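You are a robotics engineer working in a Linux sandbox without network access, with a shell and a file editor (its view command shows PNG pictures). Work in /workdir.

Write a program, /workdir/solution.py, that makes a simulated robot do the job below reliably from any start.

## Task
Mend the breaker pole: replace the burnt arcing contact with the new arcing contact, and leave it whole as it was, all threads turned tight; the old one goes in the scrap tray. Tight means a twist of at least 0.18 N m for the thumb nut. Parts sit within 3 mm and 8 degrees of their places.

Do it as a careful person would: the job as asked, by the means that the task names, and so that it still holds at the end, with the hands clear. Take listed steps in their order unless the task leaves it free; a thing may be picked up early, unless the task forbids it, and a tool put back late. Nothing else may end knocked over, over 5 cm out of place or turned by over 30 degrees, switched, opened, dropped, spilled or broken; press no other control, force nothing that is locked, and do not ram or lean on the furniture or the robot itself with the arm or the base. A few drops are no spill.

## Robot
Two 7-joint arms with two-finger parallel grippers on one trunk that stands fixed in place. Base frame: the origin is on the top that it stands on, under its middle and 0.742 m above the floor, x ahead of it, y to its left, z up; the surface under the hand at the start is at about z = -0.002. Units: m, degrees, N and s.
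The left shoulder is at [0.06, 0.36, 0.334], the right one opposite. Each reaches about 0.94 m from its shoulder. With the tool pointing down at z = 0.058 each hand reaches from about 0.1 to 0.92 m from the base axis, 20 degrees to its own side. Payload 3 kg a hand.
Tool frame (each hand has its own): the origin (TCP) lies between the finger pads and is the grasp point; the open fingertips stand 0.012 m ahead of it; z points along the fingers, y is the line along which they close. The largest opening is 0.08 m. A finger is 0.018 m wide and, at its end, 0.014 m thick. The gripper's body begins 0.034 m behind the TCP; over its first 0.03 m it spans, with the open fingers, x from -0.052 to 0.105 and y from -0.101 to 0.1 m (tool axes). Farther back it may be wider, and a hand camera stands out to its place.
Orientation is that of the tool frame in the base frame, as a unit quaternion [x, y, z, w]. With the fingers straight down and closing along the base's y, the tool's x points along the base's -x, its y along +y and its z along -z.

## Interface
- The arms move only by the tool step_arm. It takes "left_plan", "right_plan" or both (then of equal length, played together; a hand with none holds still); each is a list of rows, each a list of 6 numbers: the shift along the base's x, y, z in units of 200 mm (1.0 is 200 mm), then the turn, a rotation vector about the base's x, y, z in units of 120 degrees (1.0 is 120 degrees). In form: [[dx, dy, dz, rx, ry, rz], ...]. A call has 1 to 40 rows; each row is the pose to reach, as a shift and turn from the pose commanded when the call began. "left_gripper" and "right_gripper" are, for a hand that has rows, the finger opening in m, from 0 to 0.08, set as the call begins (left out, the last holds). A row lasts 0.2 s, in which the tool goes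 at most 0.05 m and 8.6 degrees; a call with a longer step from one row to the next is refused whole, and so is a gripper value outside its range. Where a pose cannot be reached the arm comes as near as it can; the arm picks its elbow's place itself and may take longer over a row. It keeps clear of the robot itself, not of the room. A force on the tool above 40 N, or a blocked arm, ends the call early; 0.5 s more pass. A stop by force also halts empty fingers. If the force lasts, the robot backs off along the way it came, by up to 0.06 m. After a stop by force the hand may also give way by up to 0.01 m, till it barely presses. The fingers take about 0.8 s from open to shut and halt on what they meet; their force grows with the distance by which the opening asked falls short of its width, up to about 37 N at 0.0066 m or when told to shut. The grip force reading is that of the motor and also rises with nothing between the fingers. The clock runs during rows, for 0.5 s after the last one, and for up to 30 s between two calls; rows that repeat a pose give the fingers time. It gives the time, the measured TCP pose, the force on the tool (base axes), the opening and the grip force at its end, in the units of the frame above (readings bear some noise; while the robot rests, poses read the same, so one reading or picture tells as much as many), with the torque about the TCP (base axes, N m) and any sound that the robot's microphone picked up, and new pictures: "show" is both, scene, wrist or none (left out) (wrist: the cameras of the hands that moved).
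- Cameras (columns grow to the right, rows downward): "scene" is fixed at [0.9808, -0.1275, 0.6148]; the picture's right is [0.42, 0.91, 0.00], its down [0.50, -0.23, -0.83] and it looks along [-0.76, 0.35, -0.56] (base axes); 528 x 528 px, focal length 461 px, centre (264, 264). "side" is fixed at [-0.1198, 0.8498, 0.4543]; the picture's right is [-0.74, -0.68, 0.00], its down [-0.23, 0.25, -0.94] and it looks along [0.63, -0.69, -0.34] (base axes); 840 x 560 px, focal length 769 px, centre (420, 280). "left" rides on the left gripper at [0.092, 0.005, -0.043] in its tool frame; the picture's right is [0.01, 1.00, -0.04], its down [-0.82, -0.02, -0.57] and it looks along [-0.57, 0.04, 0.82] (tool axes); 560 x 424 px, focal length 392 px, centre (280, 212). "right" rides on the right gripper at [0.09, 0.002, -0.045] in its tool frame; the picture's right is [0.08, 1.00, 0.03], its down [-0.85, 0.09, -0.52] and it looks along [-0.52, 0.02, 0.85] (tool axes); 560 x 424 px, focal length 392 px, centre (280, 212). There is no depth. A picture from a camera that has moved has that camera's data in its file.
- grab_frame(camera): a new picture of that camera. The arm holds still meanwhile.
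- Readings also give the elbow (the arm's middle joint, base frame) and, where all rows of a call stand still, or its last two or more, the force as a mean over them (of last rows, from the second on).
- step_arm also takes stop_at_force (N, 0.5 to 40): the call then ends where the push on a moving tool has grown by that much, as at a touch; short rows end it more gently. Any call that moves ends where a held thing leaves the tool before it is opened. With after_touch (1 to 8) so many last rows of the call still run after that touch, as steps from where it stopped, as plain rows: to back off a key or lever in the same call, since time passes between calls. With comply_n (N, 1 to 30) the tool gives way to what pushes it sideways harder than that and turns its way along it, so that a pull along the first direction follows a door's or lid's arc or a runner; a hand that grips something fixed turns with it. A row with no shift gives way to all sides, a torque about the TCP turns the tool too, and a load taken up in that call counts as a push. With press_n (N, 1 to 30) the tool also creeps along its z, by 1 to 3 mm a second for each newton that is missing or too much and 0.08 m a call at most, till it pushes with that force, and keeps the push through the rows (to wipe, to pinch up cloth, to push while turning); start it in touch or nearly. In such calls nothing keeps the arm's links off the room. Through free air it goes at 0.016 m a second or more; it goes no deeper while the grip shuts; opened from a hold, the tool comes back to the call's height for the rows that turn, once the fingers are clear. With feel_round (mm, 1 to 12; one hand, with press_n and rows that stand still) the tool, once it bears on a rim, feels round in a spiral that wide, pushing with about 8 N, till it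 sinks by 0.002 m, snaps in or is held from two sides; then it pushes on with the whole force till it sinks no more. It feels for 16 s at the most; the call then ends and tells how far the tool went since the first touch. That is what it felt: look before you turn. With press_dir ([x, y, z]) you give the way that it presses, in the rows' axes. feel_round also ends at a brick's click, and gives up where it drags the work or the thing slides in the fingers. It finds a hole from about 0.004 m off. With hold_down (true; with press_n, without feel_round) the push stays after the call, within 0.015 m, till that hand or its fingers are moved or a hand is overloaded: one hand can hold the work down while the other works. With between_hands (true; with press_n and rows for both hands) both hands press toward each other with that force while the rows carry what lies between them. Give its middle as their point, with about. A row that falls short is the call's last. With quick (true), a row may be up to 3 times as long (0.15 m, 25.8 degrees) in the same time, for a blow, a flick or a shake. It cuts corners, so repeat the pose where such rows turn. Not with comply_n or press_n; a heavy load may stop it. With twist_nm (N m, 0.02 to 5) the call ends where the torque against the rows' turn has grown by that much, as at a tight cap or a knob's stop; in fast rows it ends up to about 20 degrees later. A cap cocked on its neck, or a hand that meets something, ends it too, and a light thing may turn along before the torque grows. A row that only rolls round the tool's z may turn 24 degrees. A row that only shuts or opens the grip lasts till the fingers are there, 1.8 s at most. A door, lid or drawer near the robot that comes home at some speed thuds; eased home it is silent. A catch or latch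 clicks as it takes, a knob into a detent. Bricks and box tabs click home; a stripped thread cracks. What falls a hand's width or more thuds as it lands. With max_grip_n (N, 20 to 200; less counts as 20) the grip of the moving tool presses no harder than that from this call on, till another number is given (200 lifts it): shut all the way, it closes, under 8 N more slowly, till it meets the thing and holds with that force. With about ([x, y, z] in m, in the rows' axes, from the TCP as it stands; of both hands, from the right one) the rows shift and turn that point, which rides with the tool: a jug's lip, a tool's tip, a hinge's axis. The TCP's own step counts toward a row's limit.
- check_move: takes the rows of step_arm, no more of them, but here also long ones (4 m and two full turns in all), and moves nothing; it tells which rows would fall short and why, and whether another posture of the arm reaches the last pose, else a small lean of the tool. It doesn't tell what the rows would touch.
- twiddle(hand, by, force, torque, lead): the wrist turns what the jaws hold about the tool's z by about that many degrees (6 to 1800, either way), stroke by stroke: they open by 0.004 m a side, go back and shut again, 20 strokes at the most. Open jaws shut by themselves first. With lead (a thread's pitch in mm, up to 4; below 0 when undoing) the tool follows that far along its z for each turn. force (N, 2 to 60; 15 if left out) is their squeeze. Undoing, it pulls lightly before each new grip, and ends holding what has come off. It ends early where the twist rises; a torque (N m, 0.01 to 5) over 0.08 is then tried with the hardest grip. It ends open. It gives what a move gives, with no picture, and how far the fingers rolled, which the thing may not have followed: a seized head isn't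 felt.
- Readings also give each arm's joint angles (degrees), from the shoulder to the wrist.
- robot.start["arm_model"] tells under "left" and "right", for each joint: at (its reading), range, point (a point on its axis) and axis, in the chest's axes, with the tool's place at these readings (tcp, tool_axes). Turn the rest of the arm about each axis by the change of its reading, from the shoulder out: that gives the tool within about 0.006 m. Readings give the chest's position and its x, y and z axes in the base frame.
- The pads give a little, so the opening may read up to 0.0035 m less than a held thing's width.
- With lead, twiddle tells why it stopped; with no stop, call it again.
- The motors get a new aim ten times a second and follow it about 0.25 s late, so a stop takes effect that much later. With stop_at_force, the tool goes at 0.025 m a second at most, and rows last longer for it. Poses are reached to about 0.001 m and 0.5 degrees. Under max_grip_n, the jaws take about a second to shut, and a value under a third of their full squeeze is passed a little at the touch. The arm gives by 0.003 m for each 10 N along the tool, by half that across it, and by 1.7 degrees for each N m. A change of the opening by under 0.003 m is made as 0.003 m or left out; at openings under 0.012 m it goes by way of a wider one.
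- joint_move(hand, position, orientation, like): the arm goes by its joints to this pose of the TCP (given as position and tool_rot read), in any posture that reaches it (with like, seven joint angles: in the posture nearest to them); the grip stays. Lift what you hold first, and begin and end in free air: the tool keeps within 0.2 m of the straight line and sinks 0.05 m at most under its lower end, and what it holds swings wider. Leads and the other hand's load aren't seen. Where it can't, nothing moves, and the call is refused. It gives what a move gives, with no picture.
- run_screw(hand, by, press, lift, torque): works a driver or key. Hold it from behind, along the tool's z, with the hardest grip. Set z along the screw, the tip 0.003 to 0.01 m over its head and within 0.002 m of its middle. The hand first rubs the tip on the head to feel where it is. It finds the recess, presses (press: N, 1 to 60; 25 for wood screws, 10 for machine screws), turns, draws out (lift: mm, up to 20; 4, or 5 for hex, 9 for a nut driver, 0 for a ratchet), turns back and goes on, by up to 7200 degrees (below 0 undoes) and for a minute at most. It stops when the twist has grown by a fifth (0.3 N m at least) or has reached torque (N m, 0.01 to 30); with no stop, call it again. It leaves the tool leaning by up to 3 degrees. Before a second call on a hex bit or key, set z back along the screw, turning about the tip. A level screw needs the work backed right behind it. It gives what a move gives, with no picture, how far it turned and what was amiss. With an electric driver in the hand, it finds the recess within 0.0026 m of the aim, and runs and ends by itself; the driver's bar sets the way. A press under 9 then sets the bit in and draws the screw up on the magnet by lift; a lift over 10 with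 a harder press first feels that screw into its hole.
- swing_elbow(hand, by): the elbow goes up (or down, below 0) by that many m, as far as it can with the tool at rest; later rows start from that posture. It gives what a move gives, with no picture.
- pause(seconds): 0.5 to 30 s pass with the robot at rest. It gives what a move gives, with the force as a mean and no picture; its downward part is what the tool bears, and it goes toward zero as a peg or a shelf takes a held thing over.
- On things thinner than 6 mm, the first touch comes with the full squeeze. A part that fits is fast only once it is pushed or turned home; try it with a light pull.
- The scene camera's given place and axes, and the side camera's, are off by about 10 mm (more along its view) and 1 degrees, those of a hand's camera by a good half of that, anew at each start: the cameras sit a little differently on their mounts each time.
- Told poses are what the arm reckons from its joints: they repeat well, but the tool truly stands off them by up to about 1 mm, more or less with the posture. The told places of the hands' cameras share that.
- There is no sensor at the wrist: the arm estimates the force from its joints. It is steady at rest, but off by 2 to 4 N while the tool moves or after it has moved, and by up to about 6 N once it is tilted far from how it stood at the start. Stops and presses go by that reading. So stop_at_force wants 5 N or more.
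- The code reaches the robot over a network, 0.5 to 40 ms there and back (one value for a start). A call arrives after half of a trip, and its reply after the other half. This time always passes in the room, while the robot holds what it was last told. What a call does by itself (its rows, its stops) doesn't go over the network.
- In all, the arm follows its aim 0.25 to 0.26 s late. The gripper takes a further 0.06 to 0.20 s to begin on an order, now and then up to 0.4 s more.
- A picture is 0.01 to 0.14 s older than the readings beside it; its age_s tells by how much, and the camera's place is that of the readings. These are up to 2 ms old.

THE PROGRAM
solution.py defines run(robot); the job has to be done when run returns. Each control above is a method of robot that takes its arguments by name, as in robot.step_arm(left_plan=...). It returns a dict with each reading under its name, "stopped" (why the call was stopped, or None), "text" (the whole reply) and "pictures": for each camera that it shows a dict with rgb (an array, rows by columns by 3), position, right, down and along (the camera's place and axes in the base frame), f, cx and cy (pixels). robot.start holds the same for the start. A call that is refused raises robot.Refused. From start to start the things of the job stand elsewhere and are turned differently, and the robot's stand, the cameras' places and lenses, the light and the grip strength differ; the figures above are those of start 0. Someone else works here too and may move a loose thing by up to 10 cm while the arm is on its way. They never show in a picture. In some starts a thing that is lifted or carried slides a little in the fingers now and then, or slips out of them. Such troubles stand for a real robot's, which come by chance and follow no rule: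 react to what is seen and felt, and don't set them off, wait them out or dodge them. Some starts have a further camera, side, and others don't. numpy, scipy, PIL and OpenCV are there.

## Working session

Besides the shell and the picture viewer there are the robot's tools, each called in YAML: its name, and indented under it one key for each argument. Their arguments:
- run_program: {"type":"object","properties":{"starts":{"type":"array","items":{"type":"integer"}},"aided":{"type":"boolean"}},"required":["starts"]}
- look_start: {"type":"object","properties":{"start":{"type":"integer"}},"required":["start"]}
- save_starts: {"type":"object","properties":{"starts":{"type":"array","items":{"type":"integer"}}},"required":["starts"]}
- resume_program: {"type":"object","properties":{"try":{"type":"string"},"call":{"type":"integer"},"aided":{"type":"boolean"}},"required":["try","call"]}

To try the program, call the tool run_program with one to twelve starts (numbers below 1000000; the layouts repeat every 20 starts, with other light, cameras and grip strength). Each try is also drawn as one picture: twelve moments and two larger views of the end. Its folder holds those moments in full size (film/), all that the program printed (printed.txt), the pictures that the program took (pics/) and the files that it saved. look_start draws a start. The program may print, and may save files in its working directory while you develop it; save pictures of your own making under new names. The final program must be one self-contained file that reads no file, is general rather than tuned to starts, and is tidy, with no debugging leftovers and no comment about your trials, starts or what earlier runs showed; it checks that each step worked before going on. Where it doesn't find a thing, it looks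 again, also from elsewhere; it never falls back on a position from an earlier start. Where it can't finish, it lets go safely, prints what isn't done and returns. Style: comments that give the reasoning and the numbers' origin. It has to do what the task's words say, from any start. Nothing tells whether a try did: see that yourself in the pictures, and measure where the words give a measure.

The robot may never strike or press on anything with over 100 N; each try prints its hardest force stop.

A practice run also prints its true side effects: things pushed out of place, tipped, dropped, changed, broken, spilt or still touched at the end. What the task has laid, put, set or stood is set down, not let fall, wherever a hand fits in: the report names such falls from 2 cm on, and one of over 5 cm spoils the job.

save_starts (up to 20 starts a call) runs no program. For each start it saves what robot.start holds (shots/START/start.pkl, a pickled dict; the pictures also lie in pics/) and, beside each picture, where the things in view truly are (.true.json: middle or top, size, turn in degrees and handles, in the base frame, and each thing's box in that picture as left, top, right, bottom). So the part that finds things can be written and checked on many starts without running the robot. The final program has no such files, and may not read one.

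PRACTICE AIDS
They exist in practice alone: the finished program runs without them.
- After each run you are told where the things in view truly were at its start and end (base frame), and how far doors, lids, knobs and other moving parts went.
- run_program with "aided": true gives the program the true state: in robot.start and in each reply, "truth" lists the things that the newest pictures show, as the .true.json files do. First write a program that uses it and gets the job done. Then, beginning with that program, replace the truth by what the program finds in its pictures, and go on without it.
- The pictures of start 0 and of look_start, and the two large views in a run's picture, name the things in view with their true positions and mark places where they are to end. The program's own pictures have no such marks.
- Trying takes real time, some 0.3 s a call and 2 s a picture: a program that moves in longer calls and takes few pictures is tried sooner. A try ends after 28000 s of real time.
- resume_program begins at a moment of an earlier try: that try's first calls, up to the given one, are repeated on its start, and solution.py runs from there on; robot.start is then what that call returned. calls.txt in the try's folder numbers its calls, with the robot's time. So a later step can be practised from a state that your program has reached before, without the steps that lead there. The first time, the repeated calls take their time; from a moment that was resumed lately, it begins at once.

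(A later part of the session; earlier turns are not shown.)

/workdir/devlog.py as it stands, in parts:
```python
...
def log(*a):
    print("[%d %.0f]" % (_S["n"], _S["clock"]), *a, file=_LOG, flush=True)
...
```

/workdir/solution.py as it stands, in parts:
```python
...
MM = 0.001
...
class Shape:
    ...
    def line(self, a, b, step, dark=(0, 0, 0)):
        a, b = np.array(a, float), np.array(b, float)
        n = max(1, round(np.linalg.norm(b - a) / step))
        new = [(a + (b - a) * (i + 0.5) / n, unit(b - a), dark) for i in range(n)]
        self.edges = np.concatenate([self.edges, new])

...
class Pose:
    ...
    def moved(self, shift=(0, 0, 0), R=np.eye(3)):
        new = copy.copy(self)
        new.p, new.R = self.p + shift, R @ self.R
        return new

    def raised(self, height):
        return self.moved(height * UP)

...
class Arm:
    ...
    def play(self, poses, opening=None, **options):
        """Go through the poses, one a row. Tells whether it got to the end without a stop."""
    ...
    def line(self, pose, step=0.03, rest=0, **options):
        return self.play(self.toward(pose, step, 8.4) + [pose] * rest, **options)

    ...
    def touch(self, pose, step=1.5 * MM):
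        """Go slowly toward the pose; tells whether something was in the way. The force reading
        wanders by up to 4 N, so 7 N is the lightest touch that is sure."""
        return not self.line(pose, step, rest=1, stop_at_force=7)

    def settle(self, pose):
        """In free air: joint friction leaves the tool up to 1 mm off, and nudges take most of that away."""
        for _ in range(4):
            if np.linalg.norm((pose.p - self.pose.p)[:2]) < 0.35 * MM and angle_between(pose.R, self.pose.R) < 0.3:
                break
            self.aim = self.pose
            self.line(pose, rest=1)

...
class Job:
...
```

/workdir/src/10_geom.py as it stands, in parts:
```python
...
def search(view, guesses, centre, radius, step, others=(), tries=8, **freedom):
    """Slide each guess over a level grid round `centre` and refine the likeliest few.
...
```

run_program:
  starts: [0,1,2,3,4,5,6,7,10,13,16,17]
  aided: true

```text
start 0: the program ran to its end; ended at 1593 s after 853 calls; force stops 0; side effects: none; picture: runs/013_start0/film.png
truly, at the start (base frame, m): arcing contact middle [0.266, 0.347, 0.022], turned 10.0 degrees; arc hood middle [0.341, 0.145, 0.079], turned -88.0 degrees; thumb nut middle [0.339, 0.212, 0.062], turned -88.0 degrees; thumb nut middle [0.344, 0.077, 0.062], turned -88.0 degrees; pole scrap top [0.372, -0.115, 0.002], turned -105.0 degrees; leaflet middle [0.625, 0.045, 0.124], turned -80.0 degrees; scrap tray middle [0.372, -0.115, 0.013], turned -105.0 degrees
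truly, at the end (base frame, m): arcing contact middle [0.342, 0.145, 0.057], turned -88.0 degrees; arc hood middle [0.341, 0.145, 0.079], turned -88.0 degrees; thumb nut middle [0.339, 0.212, 0.062], turned -124.0 degrees; thumb nut middle [0.344, 0.077, 0.062], turned -126.0 degrees; burnt arcing contact middle [0.37, -0.115, 0.025], turned -106.0 degrees; pole scrap top [0.372, -0.115, 0.002], turned -105.0 degrees
calls 853 clock 1594 pics 57 real 1908 cpu 46

start 1: the program ran to its end; ended at 1300 s after 726 calls; force stops 1, the hardest at 43 N; side effects: none; picture: runs/013_start1/film.png
truly, at the start (base frame, m): arcing contact middle [0.267, 0.182, 0.023], turned -28.0 degrees; arc hood middle [0.27, -0.001, 0.086], turned -83.0 degrees; thumb nut middle [0.261, 0.072, 0.069], turned 65.0 degrees; thumb nut middle [0.278, -0.074, 0.067], turned -83.0 degrees; pole scrap top [0.335, -0.281, 0.001], turned -87.0 degrees; leaflet middle [0.537, -0.021, 0.123], turned -67.0 degrees
truly, at the end (base frame, m): arcing contact middle [0.269, -0.001, 0.062], turned -84.0 degrees; arc hood middle [0.27, -0.001, 0.086], turned -83.0 degrees; thumb nut middle [0.261, 0.072, 0.067], turned -120.0 degrees; thumb nut middle [0.278, -0.074, 0.067], turned -74.0 degrees; burnt arcing contact middle [0.336, -0.282, 0.027], turned -87.0 degrees; pole scrap top [0.335, -0.281, 0.001], turned -87.0 degrees
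calls 726 clock 1300 pics 56 real 1594 cpu 47

start 2: the program ran to its end; ended at 453 s after 261 calls; force stops 0; side effects: none; picture: runs/013_start2/film.png
truly, at the start (base frame, m): arcing contact middle [0.327, 0.151, 0.013], turned 95.0 degrees; arc hood middle [0.269, -0.043, 0.069], turned -96.0 degrees; thumb nut middle [0.276, 0.023, 0.053], turned -5.0 degrees; thumb nut middle [0.263, -0.108, 0.054], turned -124.0 degrees; pole scrap top [0.275, -0.296, -0.006], turned -92.0 degrees; leaflet middle [0.537, -0.103, 0.13], turned -102.0 degrees
truly, at the end (base frame, m): arcing contact middle [0.327, 0.151, 0.013], turned 95.0 degrees; arc hood middle [0.27, -0.043, 0.069], turned -96.0 degrees; thumb nut middle [0.38, 0.07, -0.002], turned 23.0 degrees; thumb nut middle [0.263, -0.108, 0.058], turned 83.0 degrees; pole scrap top [0.275, -0.296, -0.006], turned -92.0 degrees; scrap tray middle [0.275, -0.296, 0.006], turned -92.0 degrees; leaflet middle [0.537, -0.103, 0.13], turned -102.0 degrees
not done: it slipped out of the fingers
calls 261 clock 453 pics 20 real 584 cpu 37

start 3: the program ran to its end; ended at 1447 s after 838 calls; force stops 0; side effects: none; picture: runs/013_start3/film.png
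truly, at the start (base frame, m): arcing contact middle [0.334, 0.329, 0.016], turned -150.0 degrees; arc hood middle [0.358, 0.011, 0.073], turned -94.0 degrees; thumb nut middle [0.362, 0.078, 0.057], turned -94.0 degrees; thumb nut middle [0.354, -0.056, 0.057], turned -94.0 degrees; pole scrap top [0.348, -0.266, -0.004], turned -83.0 degrees; leaflet middle [0.626, -0.086, 0.122], turned -88.0 degrees; scrap tray middle [0.348, -0.266, 0.008], turned -83.0 degrees
truly, at the end (base frame, m): arcing contact middle [0.357, 0.012, 0.052], turned 86.0 degrees; arc hood middle [0.358, 0.011, 0.073], turned -94.0 degrees; thumb nut middle [0.362, 0.078, 0.057], turned -126.0 degrees; thumb nut middle [0.354, -0.056, 0.057], turned -107.0 degrees; burnt arcing contact middle [0.347, -0.265, 0.02], turned -83.0 degrees; pole scrap top [0.348, -0.266, -0.004], turned -83.0 degrees
calls 838 clock 1447 pics 57 real 1758 cpu 47

start 4: the program ran to its end; ended at 763 s after 490 calls; force stops 0; side effects: none; picture: runs/013_start4/film.png
truly, at the start (base frame, m): arcing contact middle [0.209, 0.163, 0.015], turned -78.0 degrees; arc hood middle [0.37, 0.065, 0.074], turned -85.0 degrees; thumb nut middle [0.364, 0.133, 0.059], turned -176.0 degrees; thumb nut middle [0.376, -0.004, 0.057], turned -85.0 degrees; pole scrap top [0.442, -0.185, -0.005], turned -98.0 degrees; leaflet middle [0.569, 0.179, 0.118], turned -66.0 degrees; scrap tray middle [0.442, -0.185, 0.007], turned -98.0 degrees
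truly, at the end (base frame, m): arcing contact middle [0.37, 0.064, 0.052], turned -85.0 degrees; arc hood middle [0.37, 0.065, 0.074], turned -85.0 degrees; thumb nut middle [0.22, 0.049, -0.001], turned -39.0 degrees; thumb nut middle [0.281, -0.048, -0.001], turned -70.0 degrees; pole scrap top [0.442, -0.185, -0.005], turned -98.0 degrees; scrap tray middle [0.442, -0.185, 0.007], turned -98.0 degrees; leaflet middle [0.569, 0.179, 0.118], turned -66.0 degrees
not done: it slipped out of the fingers
calls 490 clock 763 pics 50 real 979 cpu 46

start 5: the program ran to its end; ended at 819 s after 484 calls; force stops 0; side effects: pole nut2 is still touched; picture: runs/013_start5/film.png
truly, at the start (base frame, m): arcing contact middle [0.344, 0.299, 0.02], turned 63.0 degrees; arc hood middle [0.337, 0.021, 0.078], turned -93.0 degrees; thumb nut middle [0.341, 0.089, 0.062], turned -15.0 degrees; thumb nut middle [0.334, -0.047, 0.061], turned 67.0 degrees; pole scrap top [0.327, -0.252, 0.0], turned -109.0 degrees; leaflet middle [0.588, 0.045, 0.123], turned -96.0 degrees; scrap tray middle [0.327, -0.252, 0.012], turned -109.0 degrees
truly, at the end (base frame, m): arcing contact middle [0.337, 0.022, 0.056], turned 87.0 degrees; arc hood middle [0.337, 0.021, 0.078], turned -93.0 degrees; contact keeper middle [0.337, 0.021, 0.053], turned -93.0 degrees; thumb nut middle [0.38, 0.189, 0.004], turned -77.0 degrees; thumb nut middle [0.334, -0.046, 0.075], turned -53.0 degrees; burnt arcing contact middle [0.327, -0.252, 0.024], turned -110.0 degrees; pole scrap top [0.327, -0.252, 0.0], turned -109.0 degrees; scrap tray middle [0.327, -0.252, 0.012], turned -109.0 degrees; leaflet middle [0.588, 0.045, 0.123], turned -96.0 degrees
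not done: it didn't go in
calls 484 clock 819 pics 51 real 1019 cpu 47

start 6: the program ran to its end; ended at 826 s after 500 calls; force stops 0; side effects: pole nut2 is still touched; picture: runs/013_start6/film.png
truly, at the start (base frame, m): arcing contact middle [0.359, 0.158, 0.016], turned -137.0 degrees; arc hood middle [0.261, 0.009, 0.076], turned -94.0 degrees; thumb nut middle [0.265, 0.079, 0.059], turned 45.0 degrees; thumb nut middle [0.256, -0.062, 0.059], turned 104.0 degrees; pole scrap top [0.293, -0.25, -0.005], turned -105.0 degrees; leaflet middle [0.493, 0.076, 0.124], turned -93.0 degrees; scrap tray middle [0.293, -0.25, 0.007], turned -105.0 degrees
truly, at the end (base frame, m): arcing contact middle [0.261, 0.009, 0.054], turned 86.0 degrees; arc hood middle [0.261, 0.009, 0.076], turned -94.0 degrees; thumb nut middle [0.421, 0.389, 0.0], turned 124.0 degrees; thumb nut middle [0.256, -0.061, 0.073], turned 133.0 degrees; burnt arcing contact middle [0.293, -0.249, 0.02], turned -105.0 degrees; pole scrap top [0.293, -0.25, -0.005], turned -105.0 degrees; scrap tray middle [0.293, -0.25, 0.007], turned -105.0 degrees; leaflet middle [0.493, 0.076, 0.124], turned -93.0 degrees
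not done: it didn't go in
calls 500 clock 826 pics 51 real 1061 cpu 47

start 7: the program ran to its end; ended at 833 s after 476 calls; force stops 0; side effects: none; picture: runs/013_start7/film.png
truly, at the start (base frame, m): arcing contact middle [0.236, 0.318, 0.017], turned 118.0 degrees; arc hood middle [0.298, -0.019, 0.074], turned -88.0 degrees; thumb nut middle [0.296, 0.048, 0.058], turned -88.0 degrees; thumb nut middle [0.301, -0.087, 0.058], turned -135.0 degrees; pole scrap top [0.353, -0.281, -0.003], turned -100.0 degrees; leaflet middle [0.554, 0.059, 0.12], turned -104.0 degrees; scrap tray middle [0.353, -0.281, 0.008], turned -100.0 degrees
truly, at the end (base frame, m): arcing contact middle [0.298, -0.019, 0.053], turned -88.0 degrees; arc hood middle [0.174, 0.138, 0.025], turned -88.0 degrees; contact keeper middle [0.298, -0.019, 0.05], turned -88.0 degrees; thumb nut middle [0.36, 0.19, 0.001], turned 137.0 degrees; thumb nut middle [0.479, -0.23, 0.001], turned 151.0 degrees; burnt arcing contact middle [0.356, -0.282, 0.021], turned -99.0 degrees; pole scrap top [0.353, -0.281, -0.003], turned -100.0 degrees
not done: it slipped out of the fingers
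calls 476 clock 833 pics 46 real 1045 cpu 46

start 10: the program ran to its end; ended at 708 s after 409 calls; force stops 0; side effects: none; picture: runs/013_start10/film.png
truly, at the start (base frame, m): arcing contact middle [0.133, 0.054, 0.021], turned 46.0 degrees; arc hood middle [0.285, 0.085, 0.075], turned -87.0 degrees; thumb nut middle [0.282, 0.149, 0.061], turned 9.0 degrees; thumb nut middle [0.288, 0.021, 0.06], turned -32.0 degrees; pole scrap top [0.333, -0.171, 0.002], turned -89.0 degrees; leaflet middle [0.517, 0.11, 0.122], turned -85.0 degrees; scrap tray middle [0.333, -0.171, 0.013], turned -89.0 degrees
truly, at the end (base frame, m): arcing contact middle [0.133, 0.054, 0.021], turned 46.0 degrees; arc hood middle [0.321, 0.331, 0.028], turned -87.0 degrees; contact keeper middle [0.18, 0.111, 0.005], turned -87.0 degrees; thumb nut middle [0.401, 0.41, 0.006], turned -78.0 degrees; thumb nut middle [0.481, -0.19, 0.006], turned -69.0 degrees; burnt arcing contact middle [0.346, -0.169, 0.024], turned -89.0 degrees; pole scrap top [0.333, -0.171, 0.002], turned -89.0 degrees; scrap tray middle [0.333, -0.171, 0.013], turned -89.0 degrees; leaflet middle [0.517, 0.11, 0.122], turned -85.0 degrees
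not done: no way to take the new contact
calls 409 clock 708 pics 36 real 922 cpu 42

start 13: the program ran to its end; ended at 734 s after 446 calls; force stops 0; side effects: none; picture: runs/013_start13/film.png
truly, at the start (base frame, m): arcing contact middle [0.279, 0.113, 0.021], turned 60.0 degrees; arc hood middle [0.353, 0.013, 0.076], turned -94.0 degrees; thumb nut middle [0.358, 0.076, 0.061], turned -13.0 degrees; thumb nut middle [0.348, -0.051, 0.061], turned 98.0 degrees; pole scrap top [0.345, -0.242, 0.002], turned -90.0 degrees; leaflet middle [0.537, 0.074, 0.139], turned -97.0 degrees; scrap tray middle [0.345, -0.242, 0.014], turned -90.0 degrees
truly, at the end (base frame, m): arcing contact middle [0.353, 0.012, 0.055], turned 86.0 degrees; arc hood middle [0.194, 0.117, 0.028], turned -103.0 degrees; contact keeper middle [0.353, 0.013, 0.052], turned -94.0 degrees; thumb nut middle [0.361, 0.21, 0.006], turned -44.0 degrees; thumb nut middle [0.22, -0.05, 0.006], turned -26.0 degrees; leaflet middle [0.537, 0.074, 0.139], turned -97.0 degrees
not done: it slipped out of the fingers
calls 446 clock 734 pics 46 real 932 cpu 41

start 16: the program ran to its end; ended at 716 s after 458 calls; force stops 0; side effects: none; picture: runs/013_start16/film.png
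truly, at the start (base frame, m): arcing contact middle [0.467, 0.236, 0.015], turned 161.0 degrees; arc hood middle [0.37, 0.181, 0.074], turned -85.0 degrees; thumb nut middle [0.364, 0.249, 0.058], turned -53.0 degrees; thumb nut middle [0.376, 0.113, 0.057], turned 157.0 degrees; pole scrap top [0.33, 0.016, -0.005], turned -35.0 degrees; leaflet middle [0.64, 0.146, 0.13], turned -91.0 degrees; scrap tray middle [0.33, 0.016, 0.006], turned -35.0 degrees
truly, at the end (base frame, m): arcing contact middle [0.37, 0.182, 0.052], turned 95.0 degrees; arc hood middle [0.369, 0.182, 0.074], turned -85.0 degrees; thumb nut middle [0.4, 0.39, -0.001], turned -69.0 degrees; thumb nut middle [0.449, -0.079, -0.001], turned -67.0 degrees; burnt arcing contact middle [0.326, 0.014, 0.019], turned -119.0 degrees; pole scrap top [0.33, 0.016, -0.005], turned -35.0 degrees; scrap tray middle [0.33, 0.016, 0.006], turned -35.0 degrees; leaflet middle [0.64, 0.146, 0.13], turned -91.0 degrees
not done: the fingers didn't close on it
calls 458 clock 716 pics 49 real 908 cpu 41

start 17: the program ran to its end; ended at 565 s after 330 calls; force stops 0; side effects: none; picture: runs/013_start17/film.png
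truly, at the start (base frame, m): arcing contact middle [0.238, 0.348, 0.013], turned -102.0 degrees; arc hood middle [0.37, 0.1, 0.069], turned -84.0 degrees; thumb nut middle [0.363, 0.165, 0.053], turned 157.0 degrees; thumb nut middle [0.376, 0.035, 0.054], turned 38.0 degrees; pole scrap top [0.432, -0.154, -0.006], turned -93.0 degrees; leaflet middle [0.594, 0.21, 0.13], turned -103.0 degrees; scrap tray middle [0.432, -0.154, 0.005], turned -93.0 degrees
truly, at the end (base frame, m): arcing contact middle [0.238, 0.348, 0.013], turned -102.0 degrees; arc hood middle [0.369, 0.1, 0.069], turned -84.0 degrees; thumb nut middle [0.401, 0.31, -0.002], turned -86.0 degrees; thumb nut middle [0.24, 0.03, -0.002], turned -98.0 degrees; pole scrap top [0.432, -0.154, -0.006], turned -93.0 degrees; leaflet middle [0.594, 0.21, 0.13], turned -103.0 degrees; scrap tray middle [0.432, -0.154, 0.005], turned -93.0 degrees
not done: it slipped out of the fingers
calls 330 clock 565 pics 24 real 723 cpu 37
```

```bash
cd /workdir; f(){ grep -v "hand): touch$\|down \[\|calibrate\|survey" runs/013_start$1/log.txt | sed 's/array//g' | cut -c1-210; }; for s in 2 4 17; do echo == $s; f $s | tail -6; done; for s in 5 6 7 13 16; do echo == $s; f $s | tail -8; done
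```

```text
== 2
[184 314] plan 1.4s right nut right ('grasp yaw -0 tilt 0', 'goal', ([400., 150.,  -9.]), 84)
[191 324] 05_right_nut 0.97 (([ 263.3, -105.8,   45.3]), 84.3, 0) ERR [ 0.3  2.2 -0.9] yaw -61.7 tilt 0
[260 449] strokes 32
[261 453]     step_arm stopped in row 18 (right hand): the held thing left the tool; the commanded pose is now the measured one
[261 453]       carry z0.105 op 0.0 grip 25 ERR [ 0.8 -0.3 39. ] yaw -63.9 tilt 0 tool [-0.6  0.7 39. ]
[261 453] !! Mishap it slipped out of the fingers
== 4
[478 747] 34_right_nut 0.98 (([240.9, -70.9,  -8.4]), 93.7, 0) ERR [-0.1 -0.9  0.8] yaw 72.7 tilt 0
[487 761]       carry z0.030 op 25.9 grip 40 ERR [-0.  -1.1  0.3] yaw 72.7 tilt 0 tool [-1.1 -0.1  0.3]
[488 761] 35_held 1.00 (([240.9, -69.7,  10.3]), 93.7, 2) ERR [-0.1  0.  -0.6] yaw 72.7 tilt 0 [-0.78  0.88 -1.93]
[490 763]     step_arm heard: thud | stopped in row 4 (right hand): the held thing left the tool; the commanded pose is now the measured one
[490 763]       carry z0.115 op 0.0 grip 30 ERR [ 30.4  11.7 105.4] yaw 74.3 tilt 0 tool [  9.9  30.7 105.4]
[490 763] !! Mishap it slipped out of the fingers
== 17
[315 539] plan 0.2s hood right ('grasp yaw -0 tilt 0', 'goal', ([ 280., -110.,  -10.]), 6)
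[321 548] 09_hood 0.94 (([370.2,  99.7,  38.2]), 6.1, 0) ERR [ 0.2 -0.3 -0.1] yaw 0.1 tilt 0
[329 564]       carry z0.122 op 57.5 grip 36 ERR [-0.1 -0.5 -0.3] yaw -0.0 tilt 0 tool [-0.2  0.5 -0.3]
[330 565]     step_arm stopped in row 2 (right hand): the held thing left the tool; the commanded pose is now the measured one
[330 565]       carry z0.124 op 32.0 grip 0 ERR [ 1.2 -0.6 40.1] yaw -0.0 tilt 0 tool [ 1.1  1.1 40.1]
[330 565] !! Mishap it slipped out of the fingers
== 5
[457 755] >> put_on right nut
[458 755] plan 0.2s right nut right ('grasp yaw -0 tilt 0', 'goal', ([334., -46.,  53.]), 87)
[471 792] 34_right_nut 0.97 (([199.7, -71.1,  -2.7]), 87.2, 0) ERR [-0.3 -0.1  1.3] yaw 50.2 tilt 0
[477 804]       carry z0.036 op 25.7 grip 37 ERR [ 0.5 -0.5  0.9] yaw 50.2 tilt 0 tool [-0.5  0.5  0.9]
[478 804] 35_held 0.99 (([199.5, -70.7,  15.9]), 87.2, 1) ERR [ 0.5  0.4 -0.1] yaw 50.2 tilt 0 [-1.06  1.04  0.6 ]
[482 814] 36_held 0.96 (([334.6, -45.1, 111.7]), 87.2, 0) ERR [-0.4  0.8  0.8] yaw 50.2 tilt 0 [-1.04  1.15 -0.28]
[484 819] insert [-0.15  0.37  9.76]
[484 819] !! Stuck it didn't go in
== 6
[469 787] >> put_on right nut
[470 787] plan 0.2s right nut right ('grasp yaw -0 tilt 0', 'goal', ([255., -61.,  50.]), 86)
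[477 796] 34_right_nut 0.99 (([ 439.3, -250.8,   -8.4]), 85.5, 0) ERR [-0.7  0.2 -0.2] yaw 41.5 tilt 0
[489 812]       carry z0.031 op 26.6 grip 41 ERR [-0.7 -0.2  0.6] yaw 43.5 tilt 0 tool [-0.2 -0.6  0.7]
[490 812] 35_held 0.88 (([ 439.4, -250.2,   10. ]), 85.5, 1) ERR [-0.6 -0.  -0.8] yaw 43.5 tilt 0 [-0.38  1.42  1.12]
[494 818] 36_held 0.97 (([255.1, -61.7, 109. ]), 86.2, 1) ERR [-0.9 -0.5 -0.8] yaw 43.2 tilt 0 [-0.05  1.45  1.  ]
[500 826] insert [ 0.19 -0.32  8.95]
[500 826] !! Stuck it didn't go in
== 7
[447 774] >> put_on hood
[448 774] plan 0.2s hood right ('grasp yaw -0 tilt 0', 'goal', ([299., -18.,  43.]), 2)
[462 812] 30_hood 1.00 (([179.6, 110.5,  -7. ]), 1.9, 0) ERR [-0.4  0.5 -0.1] yaw -0.1 tilt 0
[474 829]       carry z0.061 op 59.5 grip 41 ERR [ 0.6  0.1 -0. ] yaw -0.1 tilt 0 tool [ 0.6 -0.1 -0. ]
[475 829] 31_held 0.86 (([179.3, 109.9,  13.4]), 1.9, 1) ERR [0.5 0.1 0.3] yaw -0.1 tilt 0 [ 0.12 -0.34  0.13]
[476 833]     step_arm heard: thud | stopped in row 15 (right hand): the held thing left the tool; the commanded pose is now the measured one
[476 833]       carry z0.491 op 12.5 grip 0 ERR [  5.4 -28.  450.4] yaw -0.1 tilt 0 tool [  5.3  30.9 450.2]
[476 833] !! Mishap it slipped out of the fingers
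== 13
[425 703] >> put_on hood
[426 703] plan 0.1s hood right ('grasp yaw -0 tilt 0', 'goal', ([353.,  13.,  45.]), -4)
[432 714] 30_hood 0.99 (([180.6, 110.2,  -1.8]), -4.4, 0) ERR [-0.4  0.2  0.4] yaw -0.4 tilt 0
[444 732]       carry z0.064 op 56.4 grip 41 ERR [-0.5  0.2 -0.5] yaw -0.2 tilt 0 tool [-0.6 -0.1 -0.5]
[445 732] 31_held 0.00 (([179.7, 110.2,  19.3]), -4.2, 0) ERR [-1.4  0.3  0.5] yaw -0.2 tilt 0 [ 0.91 -1.   -0.1 ]
[446 734]     step_arm heard: thud | stopped in row 11 (right hand): the held thing left the tool; the commanded pose is now the measured one
[446 734]       carry z0.356 op 3.2 grip 0 ERR [-14.1  -6.6 313. ] yaw 8.5 tilt 0 tool [-12.9   7.  313.1]
[446 734] !! Mishap it slipped out of the fingers
== 16
[432 680] 31_held 0.00 (([260.3, 210. ,  10.3]), 5.5, 0) ERR [ 0.4 -0.9 -0.3] yaw 0.5 tilt 0 [0.29 0.12 0.08]
[436 684] 32_held 0.00 (([369.6, 181. , 101.4]), 5.2, 0) ERR [-0.5  0.1 -0.2] yaw 0.2 tilt 0 [ 0.15 -0.38 -0.09]
[443 696] insert [ 0.1   0.66 -0.06]
[446 700] 33_hood 0.93 (([369.4, 181.1,  41. ]), 4.8, 0) ERR [ 0.4 -0.9 -0.7] yaw -0.2 tilt 0
[446 700] >> put_on right nut
[447 700] plan 0.1s right nut right ('grasp yaw -0 tilt 0', 'goal', ([376., 112.,  48.]), 95)
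[454 708] 34_right_nut 0.98 (([460.1,  -9.5,  -9.3]), 95.1, 0) ERR [ 0.1 -0.5 -0.2] yaw 72.1 tilt 0
[458 716] !! Mishap the fingers didn't close on it
```

```bash
cd /workdir && python - <<'E'
import re,glob,numpy as np
for f in sorted(glob.glob('runs/013_*/log.txt')):
    cur='';out=[]
    for l in open(f):
        if '>>' in l: cur=l.split('>>')[1].strip()
        if 'carry' in l:
            e=np.array(re.search(r'tool \[(.*?)\]',l).group(1).split(),float);t=float(re.search(r'tilt (\S+)',l).group(1))
            if np.linalg.norm(e)>1.8 or t>2: out.append('   '+cur+' '+re.sub(r'ERR \[.*?\]','',' '.join(l.split())))
        if 'hunt' in l or 'limit' in l or 'REFUSED' in l: out.append('   '+l.strip()[:150])
    print(f);print('\n'.join(out))
E
grep -A14 "put_on right nut" runs/013_start1/log.txt | tail -8 | cut -c1-200; grep -h "press\|snap\|insert" runs/013_start1/log.txt | cut -c1-250
```

```text
runs/013_start0/log.txt

runs/013_start1/log.txt
   [77 136]     step_arm stopped in row 14 (left hand): the force on the tool passed its limit at 43 N (the readings are from after the stop); the comman
   take_off left nut [143 255] carry z0.126 op 28.4 grip 28  yaw 52.5 tilt 0 tool [-0.4 -0. 2.1]
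   scrap burnt contact [351 587] carry z0.119 op 17.4 grip 29  yaw -0.3 tilt 0 tool [-1. -0.3 1.7]
runs/013_start10/log.txt

runs/013_start13/log.txt
   put_on hood [446 734] carry z0.356 op 3.2 grip 0  yaw 8.5 tilt 0 tool [-12.9 7. 313.1]
runs/013_start16/log.txt

runs/013_start17/log.txt
   take_off hood [330 565] carry z0.124 op 32.0 grip 0  yaw -0.0 tilt 0 tool [ 1.1 1.1 40.1]
runs/013_start2/log.txt
   take_off left nut [167 290] carry z0.111 op 25.1 grip 32  yaw -28.9 tilt 0 tool [-0.5 -0. 2.1]
   take_off right nut [261 453] carry z0.105 op 0.0 grip 25  yaw -63.9 tilt 0 tool [-0.6 0.7 39. ]
runs/013_start3/log.txt
   take_off left nut [163 279] carry z0.116 op 25.6 grip 30  yaw -68.5 tilt 0 tool [ 0.1 -0.2 2.2]
runs/013_start4/log.txt
   put_on keeper [427 679] carry z0.117 op 39.6 grip 40  yaw 0.0 tilt 0 tool [ 0. -0.2 2.3]
   put_on right nut [490 763] carry z0.115 op 0.0 grip 30  yaw 74.3 tilt 0 tool [ 9.9 30.7 105.4]
runs/013_start5/log.txt
   take_off left nut [153 263] carry z0.118 op 25.6 grip 38  yaw 73.9 tilt 0 tool [-0.8 -0.2 2.5]
runs/013_start6/log.txt

runs/013_start7/log.txt
   put_on hood [476 833] carry z0.491 op 12.5 grip 0  yaw -0.1 tilt 0 tool [ 5.3 30.9 450.2]
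[477 778] insert [-0.1  -0.43  0.69]
[567 943]     twiddle fingers rolled: 1.0 | strokes: 2 | stopped: the twist at the wrist rose to the torque asked for
[567 943] twiddle -4.936802831000506 0.0449
[571 961]     twiddle fingers rolled: 20.0 | strokes: 2
[571 961] twiddle -22.406771671228327 0.0444
[575 979]     twiddle fingers rolled: 1.0 | strokes: 2 | stopped: the twist at the wrist rose to the torque asked for
[575 979] twiddle -6.314636291093294 0.0449
[579 996]     twiddle fingers rolled: 2.0 | strokes: 2 | stopped: the twist at the wrist rose to the torque asked for
[391 652] insert [ 0.59  0.17 -0.  ]
[392 655] press [ 0.59  0.47 -0.1 ] [-6.4 -8.3 27.4]
[420 697] insert [-0.45  0.38  0.93]
[421 700]     step_arm heard: snap
[421 700] press [ 0.05  0.28 -0.27] [-0.9 -6.4 26.1]
[447 738] insert [0.5  0.06 0.13]
[477 778] insert [-0.1  -0.43  0.69]
[617 1063] insert [-0.28  0.28 -0.05]
```

```bash
cd /workdir
cat > exp1.py <<'E'

def run(robot):
    np.set_printoptions(suppress=True,precision=2)
    j=Job(robot);R=j.right
    ex=lambda:' | '.join(l for l in R.text.split('\n') if not l.startswith(('left_','right_','chest','truth')))[:330]
    p0=R.pose
    for off in ((0,0),(1.5,0.5),(-2,-1),(0,2),(0,-3.5),(5,3)):
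        R.line(p0.raised(.006),.004,rest=1);q=p0.moved(np.r_[off,4]*MM);R.line(q,rest=1);R.settle(q)
        R.touch(q.raised(-.02));z=R.pose.p[2]-p0.p[2]
        R.play([R.aim]*2,press_n=10,feel_round=4);R.aim=R.pose
        print(off,round(z*1e3,1),(R.pose.p-p0.p)*1e3,R.force,R.opening,ex())
        print('   ',[(t['centre'],t['tilt']) for t in robot.grab_frame(camera='right')['truth'] if t['name']=='thumb nut'][-1:])
        R.line(R.aim.raised(.014),.003)
E
cat src/*.py exp1.py > solution.py
```

```text
(no output)
```

resume_program:
  try: "013_start5"
  call: 484
  aided: true

```text
start 5: the program ran to its end; ended at 891 s after 46 calls; force stops 0; side effects: pole nut2 is still touched; picture: runs/014_start5/film.png
truly, at the start (base frame, m): arcing contact middle [0.344, 0.299, 0.02], turned 63.0 degrees; arc hood middle [0.337, 0.021, 0.078], turned -93.0 degrees; thumb nut middle [0.341, 0.089, 0.062], turned -15.0 degrees; thumb nut middle [0.334, -0.047, 0.061], turned 67.0 degrees; pole scrap top [0.327, -0.252, 0.0], turned -109.0 degrees; leaflet middle [0.588, 0.045, 0.123], turned -96.0 degrees; scrap tray middle [0.327, -0.252, 0.012], turned -109.0 degrees
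truly, at the end (base frame, m): arcing contact middle [0.337, 0.022, 0.056], turned 87.0 degrees; arc hood middle [0.337, 0.021, 0.078], turned -93.0 degrees; thumb nut middle [0.38, 0.189, 0.004], turned -77.0 degrees; thumb nut middle [0.342, -0.04, 0.085], turned -48.0 degrees; burnt arcing contact middle [0.327, -0.252, 0.024], turned -110.0 degrees; pole scrap top [0.327, -0.252, 0.0], turned -109.0 degrees; scrap tray middle [0.327, -0.252, 0.012], turned -109.0 degrees; leaflet middle [0.588, 0.045, 0.123], turned -96.0 degrees
(0, 0) -0.6 [-0.1 -0.7 -9.7] [-2.9 -1.1 -0.4] 0.0256 clock: 832.3 | right joints allow a turn about the tool's z of: [200.0, -170.0] | the right tool went since the first touch: [0.0, 0.0, -0.0002] | stopped in row 2 (right hand): it sank and bears again, or is held from two sides; the commanded pose is now the measured one
    [([0.334, -0.047, 0.066], 0)]
(1.5, 0.5) 0.2 [-0.3 -0.7 -9.7] [-1.6  1.5  0. ] 0.0256 clock: 846.7 | right joints allow a turn about the tool's z of: [200.0, -170.0] | the right tool went since the first touch: [-0.0013, -0.0017, -0.0098] | stopped in row 2 (right hand): it sank and bears again, or is held from two sides; the commanded pose is now the measured one
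    [([0.334, -0.047, 0.066], 0)]
(-2, -1) 0.3 [-0.1 -0.7 -9.3] [-2.2  0.9  0.5] 0.0256 clock: 856.8 | right joints allow a turn about the tool's z of: [200.0, -170.0] | the right tool went since the first touch: [0.0018, 0.0003, -0.0097] | stopped in row 2 (right hand): it sank and bears again, or is held from two sides; the commanded pose is now the measured one
    [([0.334, -0.047, 0.066], 0)]
(0, 2) 0.5 [-0.2 -0.9 -9.3] [-1.1  1.5  1.4] 0.0256 clock: 866.6 | right joints allow a turn about the tool's z of: [200.0, -170.0] | the right tool went since the first touch: [0.0, -0.003, -0.0097] | stopped in row 2 (right hand): it sank and bears again, or is held from two sides; the commanded pose is now the measured one
    [([0.334, -0.047, 0.066], 0)]
(0, -3.5) 0.7 [-0.2 -1.2 -9. ] [-2.9  2.3  0. ] 0.0255 clock: 878.5 | right joints allow a turn about the tool's z of: [200.0, -170.0] | the right tool went since the first touch: [0.0001, 0.0019, -0.0098] | stopped in row 2 (right hand): it sank and bears again, or is held from two sides; the commanded pose is now the measured one
    [([0.334, -0.047, 0.066], 0)]
(5, 3) 1.0 [ 8.1  5.6 -4.8] [-0.4  1.1  2.4] 0.0256 clock: 889.5 | right joints allow a turn about the tool's z of: [200.0, -170.0] | the right tool went since the first touch: [0.003, 0.002, -0.0056] | stopped in row 2 (right hand): it sank and bears again, or is held from two sides; the commanded pose is now the measured one
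    [([0.342, -0.04, 0.071], 4)]
```

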